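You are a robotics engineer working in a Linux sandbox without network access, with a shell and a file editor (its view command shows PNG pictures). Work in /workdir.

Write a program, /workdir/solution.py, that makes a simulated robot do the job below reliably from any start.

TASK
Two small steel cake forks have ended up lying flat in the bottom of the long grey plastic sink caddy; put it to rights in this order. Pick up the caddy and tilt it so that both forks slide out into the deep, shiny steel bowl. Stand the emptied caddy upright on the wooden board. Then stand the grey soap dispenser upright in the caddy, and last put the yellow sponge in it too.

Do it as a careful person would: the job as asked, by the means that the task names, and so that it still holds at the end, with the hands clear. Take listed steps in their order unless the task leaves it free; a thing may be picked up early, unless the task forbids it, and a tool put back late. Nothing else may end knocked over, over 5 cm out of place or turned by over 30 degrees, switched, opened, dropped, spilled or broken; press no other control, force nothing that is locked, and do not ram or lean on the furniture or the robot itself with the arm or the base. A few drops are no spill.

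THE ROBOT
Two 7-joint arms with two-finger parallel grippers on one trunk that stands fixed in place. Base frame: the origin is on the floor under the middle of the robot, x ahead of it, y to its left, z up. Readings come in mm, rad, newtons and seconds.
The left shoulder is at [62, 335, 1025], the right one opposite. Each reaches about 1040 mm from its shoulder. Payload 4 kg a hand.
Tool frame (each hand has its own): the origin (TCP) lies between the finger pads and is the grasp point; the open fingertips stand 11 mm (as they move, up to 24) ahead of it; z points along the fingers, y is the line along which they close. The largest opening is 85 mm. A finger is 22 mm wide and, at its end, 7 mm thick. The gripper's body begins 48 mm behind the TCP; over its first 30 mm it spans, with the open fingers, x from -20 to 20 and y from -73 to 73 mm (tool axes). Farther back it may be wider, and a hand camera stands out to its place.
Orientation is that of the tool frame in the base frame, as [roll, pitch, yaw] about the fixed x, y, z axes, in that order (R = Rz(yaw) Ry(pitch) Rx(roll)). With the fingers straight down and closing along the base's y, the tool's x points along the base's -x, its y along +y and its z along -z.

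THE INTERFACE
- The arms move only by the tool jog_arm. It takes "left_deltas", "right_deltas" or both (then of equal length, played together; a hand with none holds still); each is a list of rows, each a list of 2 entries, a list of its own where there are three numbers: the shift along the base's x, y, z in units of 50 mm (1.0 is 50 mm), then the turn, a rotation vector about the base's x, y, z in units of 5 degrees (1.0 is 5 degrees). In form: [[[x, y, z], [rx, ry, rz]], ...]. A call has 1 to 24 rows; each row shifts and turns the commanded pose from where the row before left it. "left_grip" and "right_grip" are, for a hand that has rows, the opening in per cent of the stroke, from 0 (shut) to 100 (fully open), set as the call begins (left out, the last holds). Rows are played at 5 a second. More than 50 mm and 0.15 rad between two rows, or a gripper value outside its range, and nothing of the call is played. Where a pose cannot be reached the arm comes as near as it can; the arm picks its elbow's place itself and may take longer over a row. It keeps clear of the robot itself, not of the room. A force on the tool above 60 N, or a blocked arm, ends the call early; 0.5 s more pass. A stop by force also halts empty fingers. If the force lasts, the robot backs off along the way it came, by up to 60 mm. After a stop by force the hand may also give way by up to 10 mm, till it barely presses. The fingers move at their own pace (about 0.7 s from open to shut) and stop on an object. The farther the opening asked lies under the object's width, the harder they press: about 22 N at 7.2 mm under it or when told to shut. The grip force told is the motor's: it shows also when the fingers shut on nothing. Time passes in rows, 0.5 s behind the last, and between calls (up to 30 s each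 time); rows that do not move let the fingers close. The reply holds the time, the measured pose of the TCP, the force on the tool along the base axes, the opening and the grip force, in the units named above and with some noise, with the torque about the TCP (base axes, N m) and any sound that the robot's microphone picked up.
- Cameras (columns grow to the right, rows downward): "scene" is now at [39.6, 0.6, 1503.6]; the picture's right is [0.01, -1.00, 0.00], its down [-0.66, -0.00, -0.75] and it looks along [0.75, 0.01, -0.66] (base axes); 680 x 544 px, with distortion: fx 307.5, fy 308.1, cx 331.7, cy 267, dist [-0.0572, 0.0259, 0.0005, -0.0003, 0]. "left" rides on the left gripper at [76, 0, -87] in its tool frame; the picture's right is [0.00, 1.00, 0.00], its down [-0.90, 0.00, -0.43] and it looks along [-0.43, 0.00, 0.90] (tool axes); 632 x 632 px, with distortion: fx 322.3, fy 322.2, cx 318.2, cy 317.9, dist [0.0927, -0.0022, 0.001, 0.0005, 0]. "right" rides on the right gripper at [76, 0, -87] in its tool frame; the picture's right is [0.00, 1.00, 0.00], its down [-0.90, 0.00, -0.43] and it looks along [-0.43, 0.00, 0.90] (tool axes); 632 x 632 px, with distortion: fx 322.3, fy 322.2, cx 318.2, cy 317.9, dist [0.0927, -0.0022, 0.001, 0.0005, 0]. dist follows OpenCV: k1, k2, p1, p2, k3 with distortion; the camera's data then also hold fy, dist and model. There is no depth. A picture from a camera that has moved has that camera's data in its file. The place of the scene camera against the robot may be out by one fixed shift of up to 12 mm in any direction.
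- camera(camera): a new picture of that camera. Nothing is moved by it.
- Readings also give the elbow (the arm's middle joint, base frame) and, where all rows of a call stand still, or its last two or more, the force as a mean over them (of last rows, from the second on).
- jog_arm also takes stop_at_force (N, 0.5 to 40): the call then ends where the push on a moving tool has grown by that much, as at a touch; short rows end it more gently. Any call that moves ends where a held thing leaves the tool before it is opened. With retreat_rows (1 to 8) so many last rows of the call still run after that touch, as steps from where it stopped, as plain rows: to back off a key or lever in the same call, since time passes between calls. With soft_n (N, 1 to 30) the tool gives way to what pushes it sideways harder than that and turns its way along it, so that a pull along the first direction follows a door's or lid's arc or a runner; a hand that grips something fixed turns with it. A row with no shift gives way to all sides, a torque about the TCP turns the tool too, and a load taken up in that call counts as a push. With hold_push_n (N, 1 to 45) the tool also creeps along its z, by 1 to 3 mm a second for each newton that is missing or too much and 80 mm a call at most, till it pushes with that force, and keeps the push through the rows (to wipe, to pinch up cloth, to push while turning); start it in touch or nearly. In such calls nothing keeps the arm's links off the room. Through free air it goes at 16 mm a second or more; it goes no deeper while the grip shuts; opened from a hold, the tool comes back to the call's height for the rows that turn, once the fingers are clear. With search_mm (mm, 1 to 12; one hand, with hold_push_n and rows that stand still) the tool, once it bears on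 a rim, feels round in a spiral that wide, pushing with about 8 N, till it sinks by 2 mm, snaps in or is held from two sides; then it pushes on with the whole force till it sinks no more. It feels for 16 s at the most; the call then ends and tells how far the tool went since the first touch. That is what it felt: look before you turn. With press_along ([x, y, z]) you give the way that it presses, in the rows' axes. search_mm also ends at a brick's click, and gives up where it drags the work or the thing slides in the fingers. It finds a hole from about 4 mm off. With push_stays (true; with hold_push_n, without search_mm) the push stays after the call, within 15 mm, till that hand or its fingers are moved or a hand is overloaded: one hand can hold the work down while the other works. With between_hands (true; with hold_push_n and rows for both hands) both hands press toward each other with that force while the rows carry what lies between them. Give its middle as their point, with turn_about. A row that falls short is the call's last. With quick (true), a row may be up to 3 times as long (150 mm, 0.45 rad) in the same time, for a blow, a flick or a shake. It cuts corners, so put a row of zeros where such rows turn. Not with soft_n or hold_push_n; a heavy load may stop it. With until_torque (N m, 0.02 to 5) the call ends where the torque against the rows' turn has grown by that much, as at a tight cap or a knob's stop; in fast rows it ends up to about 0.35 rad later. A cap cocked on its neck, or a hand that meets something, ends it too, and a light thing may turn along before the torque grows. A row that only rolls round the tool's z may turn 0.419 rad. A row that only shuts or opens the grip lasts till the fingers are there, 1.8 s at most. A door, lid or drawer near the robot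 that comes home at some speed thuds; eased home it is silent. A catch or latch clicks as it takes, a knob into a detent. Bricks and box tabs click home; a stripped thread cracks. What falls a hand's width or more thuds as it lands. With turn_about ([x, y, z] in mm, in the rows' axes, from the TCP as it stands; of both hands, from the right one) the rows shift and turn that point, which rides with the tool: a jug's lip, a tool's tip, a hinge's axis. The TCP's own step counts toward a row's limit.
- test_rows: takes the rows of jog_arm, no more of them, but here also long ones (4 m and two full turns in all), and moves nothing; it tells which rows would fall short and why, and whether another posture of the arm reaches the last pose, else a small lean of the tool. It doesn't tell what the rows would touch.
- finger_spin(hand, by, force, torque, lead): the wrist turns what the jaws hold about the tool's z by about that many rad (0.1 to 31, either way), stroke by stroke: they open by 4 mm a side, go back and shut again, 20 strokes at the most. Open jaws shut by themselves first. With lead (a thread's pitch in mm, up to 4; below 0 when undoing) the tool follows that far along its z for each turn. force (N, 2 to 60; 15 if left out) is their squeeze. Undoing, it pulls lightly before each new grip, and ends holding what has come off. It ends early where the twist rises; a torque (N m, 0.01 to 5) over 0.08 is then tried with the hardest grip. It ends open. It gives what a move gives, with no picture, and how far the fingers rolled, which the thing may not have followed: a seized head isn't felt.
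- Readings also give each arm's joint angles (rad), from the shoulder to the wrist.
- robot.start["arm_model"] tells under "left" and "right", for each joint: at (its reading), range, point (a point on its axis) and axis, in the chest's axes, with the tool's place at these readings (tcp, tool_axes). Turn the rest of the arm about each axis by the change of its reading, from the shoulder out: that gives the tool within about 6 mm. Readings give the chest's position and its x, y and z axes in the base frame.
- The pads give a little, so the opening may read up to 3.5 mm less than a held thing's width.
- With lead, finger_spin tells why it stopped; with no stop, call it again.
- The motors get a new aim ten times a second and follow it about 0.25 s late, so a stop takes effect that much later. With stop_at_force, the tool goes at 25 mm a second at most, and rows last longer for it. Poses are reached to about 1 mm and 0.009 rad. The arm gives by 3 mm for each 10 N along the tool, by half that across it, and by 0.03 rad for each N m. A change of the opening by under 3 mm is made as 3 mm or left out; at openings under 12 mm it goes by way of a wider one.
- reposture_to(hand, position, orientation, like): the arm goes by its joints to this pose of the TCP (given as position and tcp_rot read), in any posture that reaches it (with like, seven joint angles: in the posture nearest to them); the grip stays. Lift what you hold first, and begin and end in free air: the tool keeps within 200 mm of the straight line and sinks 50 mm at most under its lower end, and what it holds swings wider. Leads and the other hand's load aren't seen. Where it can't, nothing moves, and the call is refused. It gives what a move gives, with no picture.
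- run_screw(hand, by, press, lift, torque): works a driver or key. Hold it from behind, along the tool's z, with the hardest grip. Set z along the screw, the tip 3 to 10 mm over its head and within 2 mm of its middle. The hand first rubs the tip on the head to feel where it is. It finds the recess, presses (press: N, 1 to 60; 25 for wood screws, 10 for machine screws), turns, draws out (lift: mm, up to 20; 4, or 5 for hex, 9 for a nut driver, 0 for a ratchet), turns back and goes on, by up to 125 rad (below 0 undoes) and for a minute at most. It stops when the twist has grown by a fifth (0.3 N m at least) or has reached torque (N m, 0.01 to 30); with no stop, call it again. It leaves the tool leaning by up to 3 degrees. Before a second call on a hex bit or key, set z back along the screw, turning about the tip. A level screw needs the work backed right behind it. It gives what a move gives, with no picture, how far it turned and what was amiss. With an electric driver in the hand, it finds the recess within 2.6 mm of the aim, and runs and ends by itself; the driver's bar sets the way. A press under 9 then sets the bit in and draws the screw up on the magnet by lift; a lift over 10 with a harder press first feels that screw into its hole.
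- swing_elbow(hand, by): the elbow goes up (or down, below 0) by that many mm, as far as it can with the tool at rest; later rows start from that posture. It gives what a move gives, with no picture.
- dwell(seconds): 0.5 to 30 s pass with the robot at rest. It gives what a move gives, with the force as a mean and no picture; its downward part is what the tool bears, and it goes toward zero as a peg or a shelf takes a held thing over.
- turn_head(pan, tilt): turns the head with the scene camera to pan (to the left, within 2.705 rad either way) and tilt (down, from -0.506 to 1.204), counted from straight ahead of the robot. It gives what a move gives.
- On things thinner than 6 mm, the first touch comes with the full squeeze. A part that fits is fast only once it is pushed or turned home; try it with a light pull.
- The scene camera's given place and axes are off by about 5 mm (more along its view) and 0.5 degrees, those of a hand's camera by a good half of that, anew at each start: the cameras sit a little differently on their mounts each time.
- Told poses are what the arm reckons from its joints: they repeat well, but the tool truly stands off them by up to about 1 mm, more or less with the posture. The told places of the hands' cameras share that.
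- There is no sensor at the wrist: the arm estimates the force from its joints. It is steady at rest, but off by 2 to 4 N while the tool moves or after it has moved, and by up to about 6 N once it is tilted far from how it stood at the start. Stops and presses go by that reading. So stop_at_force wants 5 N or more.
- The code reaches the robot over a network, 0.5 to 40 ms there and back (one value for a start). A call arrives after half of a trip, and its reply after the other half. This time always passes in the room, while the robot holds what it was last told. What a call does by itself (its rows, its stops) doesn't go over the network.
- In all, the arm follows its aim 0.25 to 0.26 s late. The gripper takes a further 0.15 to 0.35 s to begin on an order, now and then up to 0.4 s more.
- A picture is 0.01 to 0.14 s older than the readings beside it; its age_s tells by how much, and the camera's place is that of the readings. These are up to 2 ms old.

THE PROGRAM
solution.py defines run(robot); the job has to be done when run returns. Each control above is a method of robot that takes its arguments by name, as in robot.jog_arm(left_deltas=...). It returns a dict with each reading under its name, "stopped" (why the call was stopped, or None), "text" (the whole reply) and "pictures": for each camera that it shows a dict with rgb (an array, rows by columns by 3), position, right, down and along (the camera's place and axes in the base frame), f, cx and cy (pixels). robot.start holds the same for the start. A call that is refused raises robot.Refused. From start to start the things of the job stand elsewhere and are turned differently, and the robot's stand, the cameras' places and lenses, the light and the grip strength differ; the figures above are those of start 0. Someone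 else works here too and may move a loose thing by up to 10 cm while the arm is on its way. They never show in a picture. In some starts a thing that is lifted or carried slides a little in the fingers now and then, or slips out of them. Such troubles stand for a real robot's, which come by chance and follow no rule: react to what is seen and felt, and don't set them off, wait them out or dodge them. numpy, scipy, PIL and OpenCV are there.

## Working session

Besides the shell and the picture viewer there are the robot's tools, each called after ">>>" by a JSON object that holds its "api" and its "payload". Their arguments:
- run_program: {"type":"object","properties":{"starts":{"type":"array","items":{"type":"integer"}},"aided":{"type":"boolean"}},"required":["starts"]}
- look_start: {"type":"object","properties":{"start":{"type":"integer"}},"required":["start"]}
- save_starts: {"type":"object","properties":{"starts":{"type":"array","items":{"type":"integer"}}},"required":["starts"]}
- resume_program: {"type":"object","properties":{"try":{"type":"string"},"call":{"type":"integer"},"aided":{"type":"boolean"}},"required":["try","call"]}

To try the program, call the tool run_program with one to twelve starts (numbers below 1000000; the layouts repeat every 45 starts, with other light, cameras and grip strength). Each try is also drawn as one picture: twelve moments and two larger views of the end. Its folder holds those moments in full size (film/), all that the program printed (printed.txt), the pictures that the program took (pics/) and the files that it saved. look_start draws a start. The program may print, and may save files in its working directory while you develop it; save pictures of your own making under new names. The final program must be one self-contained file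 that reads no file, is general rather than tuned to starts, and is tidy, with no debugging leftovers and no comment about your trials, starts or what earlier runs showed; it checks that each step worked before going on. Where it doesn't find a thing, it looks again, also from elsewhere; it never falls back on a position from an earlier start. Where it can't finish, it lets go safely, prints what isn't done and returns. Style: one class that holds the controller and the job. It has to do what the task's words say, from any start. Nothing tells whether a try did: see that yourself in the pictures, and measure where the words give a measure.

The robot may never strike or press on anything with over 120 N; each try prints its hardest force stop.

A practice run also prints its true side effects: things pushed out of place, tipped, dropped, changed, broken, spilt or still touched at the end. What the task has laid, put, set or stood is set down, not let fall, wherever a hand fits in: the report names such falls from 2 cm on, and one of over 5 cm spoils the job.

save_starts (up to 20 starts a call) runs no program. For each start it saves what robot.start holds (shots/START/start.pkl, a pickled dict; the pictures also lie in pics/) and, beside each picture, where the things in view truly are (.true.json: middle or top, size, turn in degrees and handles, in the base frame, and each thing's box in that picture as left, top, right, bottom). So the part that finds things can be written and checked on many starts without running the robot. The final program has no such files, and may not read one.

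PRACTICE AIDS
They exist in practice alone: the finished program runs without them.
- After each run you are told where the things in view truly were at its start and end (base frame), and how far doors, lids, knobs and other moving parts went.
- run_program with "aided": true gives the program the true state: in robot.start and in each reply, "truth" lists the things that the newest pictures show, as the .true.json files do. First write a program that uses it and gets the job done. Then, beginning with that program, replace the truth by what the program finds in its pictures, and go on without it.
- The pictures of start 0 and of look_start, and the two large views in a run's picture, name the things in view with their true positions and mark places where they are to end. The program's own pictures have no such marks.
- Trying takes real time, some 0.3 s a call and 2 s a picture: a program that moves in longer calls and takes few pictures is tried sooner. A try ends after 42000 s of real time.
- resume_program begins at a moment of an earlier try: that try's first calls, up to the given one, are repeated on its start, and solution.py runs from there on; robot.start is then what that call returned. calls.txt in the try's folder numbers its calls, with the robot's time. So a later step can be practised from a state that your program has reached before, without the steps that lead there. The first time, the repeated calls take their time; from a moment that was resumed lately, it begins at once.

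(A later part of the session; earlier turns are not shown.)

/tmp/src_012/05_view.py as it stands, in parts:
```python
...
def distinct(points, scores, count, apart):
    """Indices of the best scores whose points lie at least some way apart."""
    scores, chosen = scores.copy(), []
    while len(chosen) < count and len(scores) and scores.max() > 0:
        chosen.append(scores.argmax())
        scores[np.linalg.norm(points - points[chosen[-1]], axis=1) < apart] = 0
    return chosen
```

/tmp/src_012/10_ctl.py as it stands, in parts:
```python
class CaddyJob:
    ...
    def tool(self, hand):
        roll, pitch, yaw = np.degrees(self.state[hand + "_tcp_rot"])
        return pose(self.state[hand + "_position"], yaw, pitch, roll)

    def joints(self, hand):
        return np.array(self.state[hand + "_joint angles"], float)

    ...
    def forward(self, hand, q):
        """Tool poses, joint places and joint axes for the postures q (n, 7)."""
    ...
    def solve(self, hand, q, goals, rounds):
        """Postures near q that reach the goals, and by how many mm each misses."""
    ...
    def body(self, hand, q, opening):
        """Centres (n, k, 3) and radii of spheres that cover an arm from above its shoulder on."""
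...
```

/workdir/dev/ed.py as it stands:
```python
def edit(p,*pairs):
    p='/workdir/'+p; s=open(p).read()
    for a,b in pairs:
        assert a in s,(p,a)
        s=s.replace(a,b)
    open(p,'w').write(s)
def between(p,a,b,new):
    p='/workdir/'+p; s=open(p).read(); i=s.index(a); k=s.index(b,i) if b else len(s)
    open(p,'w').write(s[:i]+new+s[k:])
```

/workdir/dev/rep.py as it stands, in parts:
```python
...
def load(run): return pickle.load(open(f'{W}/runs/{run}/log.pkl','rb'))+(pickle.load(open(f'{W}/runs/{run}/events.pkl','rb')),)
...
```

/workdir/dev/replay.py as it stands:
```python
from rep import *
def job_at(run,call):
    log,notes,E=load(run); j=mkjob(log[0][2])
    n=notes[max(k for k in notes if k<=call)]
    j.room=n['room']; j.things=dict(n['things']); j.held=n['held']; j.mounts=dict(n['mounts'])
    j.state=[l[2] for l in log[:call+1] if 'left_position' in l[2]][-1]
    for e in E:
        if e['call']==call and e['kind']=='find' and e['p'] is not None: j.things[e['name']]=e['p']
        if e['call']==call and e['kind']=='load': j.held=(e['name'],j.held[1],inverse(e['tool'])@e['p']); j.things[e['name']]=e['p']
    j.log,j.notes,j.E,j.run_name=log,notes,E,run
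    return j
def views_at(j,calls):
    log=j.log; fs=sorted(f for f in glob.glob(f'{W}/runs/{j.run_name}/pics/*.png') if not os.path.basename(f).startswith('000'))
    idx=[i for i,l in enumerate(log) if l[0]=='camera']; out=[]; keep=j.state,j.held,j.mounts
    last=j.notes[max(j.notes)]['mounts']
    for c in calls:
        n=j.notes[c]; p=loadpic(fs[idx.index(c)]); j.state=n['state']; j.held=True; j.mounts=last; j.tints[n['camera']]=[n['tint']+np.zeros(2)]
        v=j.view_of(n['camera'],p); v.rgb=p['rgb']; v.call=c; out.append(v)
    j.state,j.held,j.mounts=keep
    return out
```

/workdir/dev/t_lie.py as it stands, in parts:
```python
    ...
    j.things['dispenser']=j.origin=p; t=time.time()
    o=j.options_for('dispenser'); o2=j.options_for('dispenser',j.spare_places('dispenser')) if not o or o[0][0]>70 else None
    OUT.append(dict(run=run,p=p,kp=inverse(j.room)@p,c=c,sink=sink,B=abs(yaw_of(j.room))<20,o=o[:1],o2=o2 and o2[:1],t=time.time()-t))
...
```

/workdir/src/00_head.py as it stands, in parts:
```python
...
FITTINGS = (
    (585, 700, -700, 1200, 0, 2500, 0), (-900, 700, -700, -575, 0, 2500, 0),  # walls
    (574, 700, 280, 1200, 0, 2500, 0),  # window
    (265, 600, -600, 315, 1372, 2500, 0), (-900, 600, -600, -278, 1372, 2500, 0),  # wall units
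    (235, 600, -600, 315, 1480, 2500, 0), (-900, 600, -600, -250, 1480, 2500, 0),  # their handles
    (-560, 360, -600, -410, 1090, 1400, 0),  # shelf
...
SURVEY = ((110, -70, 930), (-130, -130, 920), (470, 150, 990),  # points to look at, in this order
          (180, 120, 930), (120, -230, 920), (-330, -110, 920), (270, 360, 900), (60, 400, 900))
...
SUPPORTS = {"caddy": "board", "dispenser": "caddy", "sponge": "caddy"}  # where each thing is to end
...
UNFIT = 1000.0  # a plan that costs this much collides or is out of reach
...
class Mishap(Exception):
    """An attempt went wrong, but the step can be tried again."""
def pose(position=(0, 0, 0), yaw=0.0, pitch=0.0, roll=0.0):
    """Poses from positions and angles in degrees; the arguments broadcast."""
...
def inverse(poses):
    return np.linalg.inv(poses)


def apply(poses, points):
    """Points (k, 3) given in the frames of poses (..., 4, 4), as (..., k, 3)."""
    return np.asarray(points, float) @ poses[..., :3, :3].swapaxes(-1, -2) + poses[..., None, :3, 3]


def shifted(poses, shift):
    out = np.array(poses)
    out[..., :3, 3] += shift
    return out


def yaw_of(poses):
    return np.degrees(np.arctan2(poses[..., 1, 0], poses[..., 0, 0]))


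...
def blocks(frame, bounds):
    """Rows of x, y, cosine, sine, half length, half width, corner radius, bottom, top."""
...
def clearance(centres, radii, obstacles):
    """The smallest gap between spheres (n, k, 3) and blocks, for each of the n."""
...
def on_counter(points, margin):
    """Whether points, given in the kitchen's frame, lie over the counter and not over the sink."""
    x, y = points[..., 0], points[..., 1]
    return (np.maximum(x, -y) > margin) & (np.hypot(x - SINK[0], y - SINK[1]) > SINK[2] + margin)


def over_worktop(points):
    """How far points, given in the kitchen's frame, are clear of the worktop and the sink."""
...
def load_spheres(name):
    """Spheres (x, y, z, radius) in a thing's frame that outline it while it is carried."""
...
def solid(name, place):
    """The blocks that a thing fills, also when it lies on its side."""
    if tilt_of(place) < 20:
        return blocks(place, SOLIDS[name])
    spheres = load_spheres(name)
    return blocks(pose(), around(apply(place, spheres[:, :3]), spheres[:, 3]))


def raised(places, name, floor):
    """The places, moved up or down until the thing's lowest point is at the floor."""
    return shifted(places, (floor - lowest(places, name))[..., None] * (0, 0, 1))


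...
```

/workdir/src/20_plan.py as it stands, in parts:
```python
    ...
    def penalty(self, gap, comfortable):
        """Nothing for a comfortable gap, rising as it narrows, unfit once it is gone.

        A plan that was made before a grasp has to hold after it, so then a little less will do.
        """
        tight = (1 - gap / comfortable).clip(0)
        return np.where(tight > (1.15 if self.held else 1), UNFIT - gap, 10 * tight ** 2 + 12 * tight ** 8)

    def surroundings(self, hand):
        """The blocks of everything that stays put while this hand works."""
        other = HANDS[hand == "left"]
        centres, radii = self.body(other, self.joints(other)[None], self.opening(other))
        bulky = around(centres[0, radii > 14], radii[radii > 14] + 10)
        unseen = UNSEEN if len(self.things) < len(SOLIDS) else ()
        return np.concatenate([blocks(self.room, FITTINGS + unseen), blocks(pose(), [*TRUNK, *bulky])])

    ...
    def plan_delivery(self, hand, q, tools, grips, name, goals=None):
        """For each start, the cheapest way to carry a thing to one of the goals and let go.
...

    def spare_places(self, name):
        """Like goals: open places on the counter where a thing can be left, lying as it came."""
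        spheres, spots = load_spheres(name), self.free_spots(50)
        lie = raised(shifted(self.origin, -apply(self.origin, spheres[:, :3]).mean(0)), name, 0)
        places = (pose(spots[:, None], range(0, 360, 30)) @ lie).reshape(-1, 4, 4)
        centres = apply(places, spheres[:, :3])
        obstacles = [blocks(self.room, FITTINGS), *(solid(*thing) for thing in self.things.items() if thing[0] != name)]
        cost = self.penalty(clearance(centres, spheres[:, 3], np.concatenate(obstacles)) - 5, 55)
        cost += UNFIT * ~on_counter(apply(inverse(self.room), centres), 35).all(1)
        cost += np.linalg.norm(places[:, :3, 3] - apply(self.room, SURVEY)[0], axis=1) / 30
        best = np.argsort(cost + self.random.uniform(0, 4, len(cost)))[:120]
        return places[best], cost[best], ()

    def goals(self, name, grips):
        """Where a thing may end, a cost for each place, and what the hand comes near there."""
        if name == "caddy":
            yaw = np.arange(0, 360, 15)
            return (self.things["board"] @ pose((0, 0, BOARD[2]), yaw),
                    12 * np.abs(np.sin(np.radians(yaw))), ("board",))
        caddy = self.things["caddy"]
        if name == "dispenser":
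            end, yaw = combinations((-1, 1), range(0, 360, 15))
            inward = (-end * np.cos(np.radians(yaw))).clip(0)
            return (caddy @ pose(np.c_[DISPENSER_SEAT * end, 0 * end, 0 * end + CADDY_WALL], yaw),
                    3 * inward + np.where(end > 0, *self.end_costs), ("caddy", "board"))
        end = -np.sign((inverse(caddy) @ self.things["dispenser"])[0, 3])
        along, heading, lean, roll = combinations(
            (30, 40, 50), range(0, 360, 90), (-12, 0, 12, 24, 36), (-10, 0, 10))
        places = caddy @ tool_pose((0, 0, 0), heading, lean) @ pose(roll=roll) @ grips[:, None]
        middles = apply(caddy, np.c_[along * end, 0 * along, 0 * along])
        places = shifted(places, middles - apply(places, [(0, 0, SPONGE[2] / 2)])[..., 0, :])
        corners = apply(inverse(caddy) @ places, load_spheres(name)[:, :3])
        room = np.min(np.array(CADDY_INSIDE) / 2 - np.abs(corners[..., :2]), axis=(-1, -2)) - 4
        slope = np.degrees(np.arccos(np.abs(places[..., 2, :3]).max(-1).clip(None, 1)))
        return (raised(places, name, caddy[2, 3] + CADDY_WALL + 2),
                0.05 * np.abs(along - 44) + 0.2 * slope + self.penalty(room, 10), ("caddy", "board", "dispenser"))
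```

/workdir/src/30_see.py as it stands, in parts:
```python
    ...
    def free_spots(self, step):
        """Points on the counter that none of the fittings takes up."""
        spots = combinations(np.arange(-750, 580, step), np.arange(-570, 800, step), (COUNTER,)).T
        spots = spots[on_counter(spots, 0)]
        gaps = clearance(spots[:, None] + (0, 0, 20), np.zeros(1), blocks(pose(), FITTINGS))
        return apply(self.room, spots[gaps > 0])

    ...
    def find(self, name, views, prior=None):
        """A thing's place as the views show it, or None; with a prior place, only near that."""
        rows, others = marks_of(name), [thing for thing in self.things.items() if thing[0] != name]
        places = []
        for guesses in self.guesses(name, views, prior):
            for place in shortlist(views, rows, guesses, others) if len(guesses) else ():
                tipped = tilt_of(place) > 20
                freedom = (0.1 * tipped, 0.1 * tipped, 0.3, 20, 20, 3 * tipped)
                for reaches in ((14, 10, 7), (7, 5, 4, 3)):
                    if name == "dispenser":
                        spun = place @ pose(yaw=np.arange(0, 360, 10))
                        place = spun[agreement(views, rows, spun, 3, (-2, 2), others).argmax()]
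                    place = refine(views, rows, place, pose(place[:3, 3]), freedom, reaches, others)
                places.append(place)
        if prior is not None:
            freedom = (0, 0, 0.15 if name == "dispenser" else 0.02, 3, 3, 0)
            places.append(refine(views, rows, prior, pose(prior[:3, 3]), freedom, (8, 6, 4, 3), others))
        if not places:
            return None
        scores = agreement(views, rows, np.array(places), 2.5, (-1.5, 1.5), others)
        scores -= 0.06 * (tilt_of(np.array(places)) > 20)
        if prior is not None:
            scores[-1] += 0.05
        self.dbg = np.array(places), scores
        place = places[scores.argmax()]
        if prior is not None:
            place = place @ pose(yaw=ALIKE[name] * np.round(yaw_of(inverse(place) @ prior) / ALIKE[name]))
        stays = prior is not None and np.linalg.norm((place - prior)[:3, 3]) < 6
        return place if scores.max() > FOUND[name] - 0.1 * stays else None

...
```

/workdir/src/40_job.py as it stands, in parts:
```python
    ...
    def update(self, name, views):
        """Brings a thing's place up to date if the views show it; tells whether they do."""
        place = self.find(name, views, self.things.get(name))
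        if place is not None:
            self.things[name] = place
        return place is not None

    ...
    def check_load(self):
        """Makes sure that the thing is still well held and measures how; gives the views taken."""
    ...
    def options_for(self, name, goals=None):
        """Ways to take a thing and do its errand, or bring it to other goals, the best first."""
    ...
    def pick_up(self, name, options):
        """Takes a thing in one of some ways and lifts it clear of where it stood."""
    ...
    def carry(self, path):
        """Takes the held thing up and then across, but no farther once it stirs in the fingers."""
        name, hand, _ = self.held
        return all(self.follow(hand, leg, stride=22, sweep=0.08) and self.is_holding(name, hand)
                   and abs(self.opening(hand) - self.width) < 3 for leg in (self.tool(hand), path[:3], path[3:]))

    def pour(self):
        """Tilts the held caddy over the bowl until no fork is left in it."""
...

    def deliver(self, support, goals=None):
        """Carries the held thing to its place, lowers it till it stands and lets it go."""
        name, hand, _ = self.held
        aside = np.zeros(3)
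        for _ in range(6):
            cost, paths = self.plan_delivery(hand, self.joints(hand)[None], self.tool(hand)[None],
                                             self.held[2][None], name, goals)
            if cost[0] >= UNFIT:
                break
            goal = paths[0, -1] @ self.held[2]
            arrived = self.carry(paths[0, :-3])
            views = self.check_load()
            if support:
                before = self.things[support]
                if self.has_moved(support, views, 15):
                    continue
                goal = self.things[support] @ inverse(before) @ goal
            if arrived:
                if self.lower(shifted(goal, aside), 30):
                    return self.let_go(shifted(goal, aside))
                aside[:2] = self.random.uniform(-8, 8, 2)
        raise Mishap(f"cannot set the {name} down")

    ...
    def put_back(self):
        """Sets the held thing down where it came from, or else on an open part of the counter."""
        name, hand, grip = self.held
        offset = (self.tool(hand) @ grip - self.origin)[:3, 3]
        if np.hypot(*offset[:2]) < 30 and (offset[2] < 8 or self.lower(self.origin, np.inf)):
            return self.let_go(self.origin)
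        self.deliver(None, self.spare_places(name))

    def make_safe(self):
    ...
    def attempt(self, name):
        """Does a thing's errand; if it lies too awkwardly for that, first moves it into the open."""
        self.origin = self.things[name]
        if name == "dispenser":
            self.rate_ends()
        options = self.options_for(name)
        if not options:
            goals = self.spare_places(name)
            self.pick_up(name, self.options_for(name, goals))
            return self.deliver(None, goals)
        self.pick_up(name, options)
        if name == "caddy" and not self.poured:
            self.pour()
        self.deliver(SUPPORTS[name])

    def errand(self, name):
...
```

```bash
cd /workdir/dev; export OMP_NUM_THREADS=1; cat > t_lie5.py <<'E'
from replay import *
import collections
O=sum([pickle.load(open(f'/tmp/lie{k}.pkl','rb')) for k in(0,1)],[])
F=[o for o in O if not o['o'] and not o['o2']]
def why(j,hand,q,opening,load,miss):
    fixed=j.surroundings(hand); C,R=j.body(hand,q,opening); lo,hi=j.arms[hand]['range'].T; out={}
    out['miss']=miss>3
    for k in range(7): out[f'lim{k}']=np.minimum(q-lo,hi-q)[:,k]<0.04
    out['straight']=q[:,3]<.3; out['elbow']=C[:,4,2]<1120
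    out['top']=(over_worktop(apply(inverse(j.room),C))-R).min(1)<1
    nf=len(FITTINGS)
    for i in range(len(fixed)):
        nm=f'fit{i}' if i<nf else 'trunk' if i<nf+2 else 'other'
        out[nm]=out.get(nm,False)|(clearance(C,R,fixed[i:i+1])<0)
    for n,p in j.things.items():
        if n!='dispenser': out[n]=clearance(C,R,solid(n,p))<0
    if load:
        sp=load_spheres(load[0]); c=apply(j.forward(hand,q)[0]@load[1],sp[:,:3]); out['load']=clearance(c,sp[:,3],fixed)<-12
        for n,p in j.things.items():
            if n!='dispenser': out['L'+n]=clearance(c,sp[:,3],solid(n,p))<-3
    return {k:int(v.sum()) for k,v in out.items() if v.sum()}
for n in map(int,sys.argv[1:]):
    o=F[n]
    log,notes,E=load(o['run']); j=job_at(o['run'],[e['call'] for e in E if e['kind']=='options' and e['name']=='dispenser'][0]); j.poured=True
    j.things['dispenser']=j.origin=o['p']; s=f"{n} {'AB'[int(o['B'])]} {o['c'].round()} {int(np.degrees(np.arctan2(o['kp'][1,2],o['kp'][0,2]))):5d}"
    print(s,'robot at',inverse(j.room)[:2,3].round(),yaw_of(j.room).round())
    tr=j.trace
    def trace(hand,q,paths,opening,load=None,cost=0.0,**scene):
        tot=np.zeros(len(q))+cost; cnt=collections.Counter()
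        for k in range(paths.shape[1]):
            was=tot<UNFIT
            q2,tot=tr(hand,q,paths[:,k:k+1],opening,load,tot,**scene); died=was&(tot>=UNFIT)
            if died.any() and load:
                _,miss=j.solve(hand,q[died],paths[died,k],3)
                cnt.update({('lift ' if k<3 else '')+a:b for a,b in why(j,hand,q2[died],opening,(load[0],load[1][died]),miss).items()})
            q=q2
        if cnt: print('   ',hand,dict(cnt.most_common(9))); print('      ends',np.unique(apply(inverse(j.room),paths[:,-1,:3,3])[:,:2].round(-2),axis=0)[:5].tolist())
        return q,tot
    j.trace=trace
    j.options_for('dispenser',j.spare_places('dispenser'))
E
python t_lie5.py 0 1 4 8 10 12 14 15 17 19 20 21 22 25
```

```text
0 A [193. 137.]   162 robot at [-444.  485.] 45.0
    left {'Lbowl': 302, 'lift fit3': 300, 'straight': 240, 'lim3': 150, 'miss': 136, 'fit3': 30, 'fit5': 24, 'bowl': 17, 'lim5': 7}
      ends [[0.0, -100.0], [0.0, -0.0], [100.0, -100.0], [200.0, -100.0], [200.0, -0.0]]
1 A [503. 200.]    71 robot at [-448.  480.] 45.0
    left {'lift load': 220, 'lift fit3': 98, 'lift fit16': 98, 'lift straight': 72, 'lift lim3': 16, 'lift miss': 2}
      ends [[0.0, -100.0], [0.0, -0.0], [100.0, -200.0], [100.0, -100.0], [100.0, -0.0]]
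4 A [501. 160.]   103 robot at [-445.  482.] 45.0
    left {'lift straight': 310, 'lift fit16': 196, 'lift lim3': 88, 'lift fit3': 50, 'load': 6, 'lift miss': 2, 'fit17': 2, 'Lbowl': 2, 'fit16': 1}
      ends [[0.0, -200.0], [0.0, -100.0], [100.0, -300.0], [100.0, -200.0], [100.0, -100.0]]
8 B [463. 183.]  -111 robot at [-397.  479.] -0.0
    right {'lift fit3': 576, 'fit9': 92, 'bowl': 73, 'fit8': 64, 'load': 64, 'Lbowl': 62}
      ends [[100.0, -200.0], [100.0, -100.0], [200.0, -200.0], [200.0, -100.0]]
    right {'lift fit3': 336, 'fit9': 77, 'Lbowl': 67, 'bowl': 40, 'load': 21, 'fit8': 21}
      ends [[0.0, -100.0], [100.0, -200.0], [100.0, -100.0], [200.0, -200.0]]
10 A [471. 240.]    99 robot at [-446.  484.] 45.0
    left {'lift load': 428, 'lift fit3': 158, 'lift fit16': 112}
      ends [[0.0, -100.0], [-0.0, -0.0], [100.0, -100.0], [300.0, 100.0], [400.0, 100.0]]
12 B [463. 122.]   170 robot at [-397.  479.] -0.0
    right {'lift fit3': 624, 'fit8': 123, 'Lbowl': 114, 'bowl': 96, 'fit9': 51, 'load': 11, 'lim6': 5, 'miss': 4}
      ends [[100.0, -100.0]]
    right {'lift fit3': 632, 'Lbowl': 174, 'load': 94, 'bowl': 79, 'fit8': 52, 'lim6': 28, 'miss': 19, 'lim4': 2}
      ends [[0.0, -100.0], [100.0, -200.0], [100.0, -100.0]]
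14 B [529. 131.]   -98 robot at [-346.  485.] 0.0
    right {'lift fit3': 240, 'load': 120}
      ends [[100.0, -200.0], [100.0, -100.0], [200.0, -200.0], [200.0, -100.0]]
15 B [374.  91.]   101 robot at [-346.  485.] 0.0
    right {'lift fit3': 912, 'Lbowl': 299, 'load': 146, 'bowl': 144, 'fit8': 18, 'lim6': 2}
      ends [[100.0, -100.0], [200.0, -100.0]]
    right {'lift fit3': 868, 'Lbowl': 299, 'load': 167, 'bowl': 139, 'fit8': 4, 'fit9': 4, 'lim6': 2}
      ends [[0.0, -100.0], [100.0, -200.0], [100.0, -100.0], [200.0, -100.0]]
17 A [426. 233.]    73 robot at [-447.  481.] 45.0
    left {'lift load': 444, 'lift fit3': 360, 'lift fit16': 96}
      ends [[300.0, 100.0], [400.0, 100.0], [400.0, 200.0]]
19 B [510. 140.]   -78 robot at [-346.  485.] 0.0
    right {'lift fit3': 576, 'load': 288, 'fit9': 27}
      ends [[0.0, -100.0], [100.0, -200.0], [100.0, -100.0], [200.0, -100.0]]
    right {'lift fit3': 204, 'load': 99, 'fit8': 33, 'Lbowl': 3}
      ends [[0.0, -100.0], [100.0, -200.0], [100.0, -100.0], [200.0, -100.0]]
20 B [424. 141.]    67 robot at [-446.  483.] 0.0
    right {'lift fit3': 844, 'bowl': 242, 'Lbowl': 218, 'fit8': 111, 'fit9': 47, 'load': 39, 'lift straight': 4, 'miss': 1, 'lim6': 1}
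      ends [[100.0, -200.0], [100.0, -100.0], [200.0, -100.0]]
21 B [429. 232.]   109 robot at [-397.  481.] -0.0
    right {'lift fit3': 876, 'Lbowl': 350, 'bowl': 135, 'fit8': 40, 'lim6': 30, 'load': 23, 'miss': 20, 'fit9': 4}
      ends [[100.0, -100.0]]
22 A [472. 206.]   -66 robot at [-446.  484.] 45.0
    left {'lift fit3': 334, 'lift straight': 136, 'load': 72, 'Lbowl': 70, 'bowl': 38, 'lift fit16': 24, 'straight': 5, 'lim6': 3}
      ends [[0.0, -100.0], [100.0, -100.0], [100.0, -0.0], [200.0, -100.0]]
    left {'lift fit3': 200, 'load': 46, 'bowl': 41, 'fit8': 18, 'straight': 14, 'Lbowl': 12, 'miss': 4, 'lim3': 4, 'lim5': 2}
      ends [[0.0, -100.0], [100.0, -200.0], [100.0, -100.0], [200.0, -200.0], [200.0, -100.0]]
25 A [493. 180.]   129 robot at [-447.  481.] 45.0
    left {'lift fit3': 592, 'bowl': 147, 'Lbowl': 128, 'load': 76, 'fit8': 8, 'lim6': 4, 'miss': 2, 'straight': 2, 'lim5': 1}
      ends [[0.0, -100.0], [100.0, -100.0], [100.0, -0.0], [200.0, -100.0]]
    left {'lift fit3': 408, 'Lbowl': 119, 'load': 48, 'bowl': 43, 'lift straight': 42, 'lim6': 15, 'lift fit16': 12, 'fit16': 10, 'straight': 8}
      ends [[100.0, -100.0], [100.0, -0.0], [200.0, -100.0], [400.0, 100.0], [500.0, 200.0]]
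```

```bash
cd /workdir/dev; export OMP_NUM_THREADS=1; python - <<'E'
from ed import *
between('src/20_plan.py','    def spare_places','    def goals','''    def spare_places(self, name):
        """Like goals, spot by spot: where on the counter a thing can be left, lying as it came."""
        spheres, spots = load_spheres(name), self.free_spots(40)
        lie = raised(shifted(self.origin, -apply(self.origin, spheres[:, :3]).mean(0)), name, 0)
        places = pose(spots[:, None], range(0, 360, 30)) @ lie
        centres = apply(places.reshape(-1, 4, 4), spheres[:, :3])
        obstacles = np.concatenate([blocks(self.room, FITTINGS), *(solid(*thing) for thing in self.others(name))])
        cost = self.penalty(clearance(centres, spheres[:, 3], obstacles) - 5, 55)
        cost += UNFIT * ~on_counter(apply(inverse(self.room), centres), 30).all(1)
        cost = cost.reshape(len(spots), -1)
        remoteness = np.linalg.norm(spots - apply(self.room, SURVEY)[0], axis=1) / 30
        for spot in distinct(spots, UNFIT - cost.min(1) - remoteness, 8, 90):
            yield places[spot], cost[spot], ()

''')
edit('src/20_plan.py',('''    def surroundings(self, hand):''','''    def others(self, name):
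        return [thing for thing in self.things.items() if thing[0] != name]

    def surroundings(self, hand):'''))
edit('src/30_see.py',("[thing for thing in self.things.items() if thing[0] != name]","self.others(name)"))
edit('src/40_job.py',('''        options = self.options_for(name)
        if not options:
            goals = self.spare_places(name)
            self.pick_up(name, self.options_for(name, goals))
            return self.deliver(None, goals)
        self.pick_up(name, options)
        if name == "caddy" and not self.poured:
            self.pour()
        self.deliver(SUPPORTS[name])
''','''        for goals in (None, *self.spare_places(name)):
            options = self.options_for(name, goals)
            if options:
                break
        self.pick_up(name, options)
        if name == "caddy" and not self.poured and not goals:
            self.pour()
        self.deliver(goals)
'''),
('''    def deliver(self, support, goals=None):
        """Carries the held thing to its place, lowers it till it stands and lets it go."""
        name, hand, _ = self.held
        aside = np.zeros(3)
        for _ in range(6):
            cost, paths = self.plan_delivery(hand, self.joints(hand)[None], self.tool(hand)[None],
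                                             self.held[2][None], name, goals)
            if cost[0] >= UNFIT:
                break
            goal = paths[0, -1] @ self.held[2]
            arrived = self.carry(paths[0, :-3])
            views = self.check_load()
            if support:
''','''    def way_to(self, goals):
        """The tool's path that takes the held thing to its place or to other goals, or None."""
        name, hand, grip = self.held
        cost, paths = self.plan_delivery(hand, self.joints(hand)[None], self.tool(hand)[None], grip[None], name, goals)
        return paths[0] if cost[0] < UNFIT else None

    def deliver(self, goals=None):
        """Carries the held thing to its place or to other goals, lowers it and lets it go."""
        name, aside = self.held[0], np.zeros(3)
        support = SUPPORTS[name]
        for _ in range(6):
            path = self.way_to(goals)
            if path is None:
                break
            goal = path[-1] @ self.held[2]
            arrived = self.carry(path[:-3])
            views = self.check_load()
            if not goals:
'''),
('''        self.deliver(None, self.spare_places(name))
''','''        for goals in self.spare_places(name):
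            if self.way_to(goals) is not None:
                return self.deliver(goals)
        raise Mishap(f"no room for the {name}")
'''))
edit('dev/t_lie.py',("o2=j.options_for('dispenser',j.spare_places('dispenser')) if not o or o[0][0]>70 else None","o2=next(filter(None,(j.options_for('dispenser',g) for g in j.spare_places('dispenser'))),None) if not o or o[0][0]>70 else None"))
E
cd ..; ./build.sh dev; cd dev; cat > t_lie6.py <<'E'
from replay import *
O=sum([pickle.load(open(f'/tmp/lie{k}.pkl','rb')) for k in(0,1)],[]); print(len(O))
for n,o in list(enumerate([o for o in O if not o['o'] and not o['o2']]))[int(sys.argv[1])::2]:
    log,notes,E=load(o['run']); j=job_at(o['run'],[e['call'] for e in E if e['kind']=='options' and e['name']=='dispenser'][0]); j.poured=True
    j.things['dispenser']=j.origin=o['p']; s=f"{n} {'AB'[int(o['B'])]} {o['c'].round()} {int(np.degrees(np.arctan2(o['kp'][1,2],o['kp'][0,2]))):5d}"
    t=time.time()
    for k,g in enumerate(j.spare_places('dispenser')):
        op=j.options_for('dispenser',g)
        if op: s+=f" ok at {k} {apply(inverse(j.room),g[0][:,:3,3]).mean(0)[:2].round()} cost {op[0][0]:.0f}"; break
    print(s,f'{time.time()-t:.0f}s')
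E
python t_lie6.py 0 > /tmp/o0 & python t_lie6.py 1 > /tmp/o1; wait; cat /tmp/o0 /tmp/o1 | sort -n
```

```text
0 A [193. 137.]   162 ok at 5 [250.  70.] cost 26 4s
1 A [503. 200.]    71 2s
2 A [517.  44.]  -169 2s
3 A [518. 226.]    87 2s
4 A [501. 160.]   103 ok at 4 [250.  70.] cost 74 2s
5 A [510. 189.]   -92 2s
6 A [491. 148.]  -117 2s
7 A [481.  76.]    86 2s
8 B [463. 183.]  -111 ok at 3 [290. 110.] cost 7 3s
9 A [469. 114.]    82 2s
10 A [471. 240.]    99 3s
11 A [507. 126.]   -96 2s
12 B [463. 122.]   170 ok at 0 [130. -90.] cost 65 1s
13 A [497. 168.]   -90 2s
14 B [529. 131.]   -98 2s
15 B [374.  91.]   101 ok at 4 [290. 110.] cost 10 4s
16 A [195. -10.]  -132 2s
17 A [426. 233.]    73 3s
18 A [514. 227.]    67 2s
19 B [510. 140.]   -78 ok at 4 [290. 110.] cost 43 2s
20 B [424. 141.]    67 ok at 5 [ 50. 230.] cost 17 3s
21 B [429. 232.]   109 ok at 6 [ 50. 310.] cost 16 3s
22 A [472. 206.]   -66 ok at 5 [410. 110.] cost 22 3s
23 B [516. 173.]   111 2s
24 A [506. 161.]   -90 2s
25 A [493. 180.]   129 ok at 3 [330. 110.] cost 22 3s
26 A [321.  42.]    -4 2s
120
120
```

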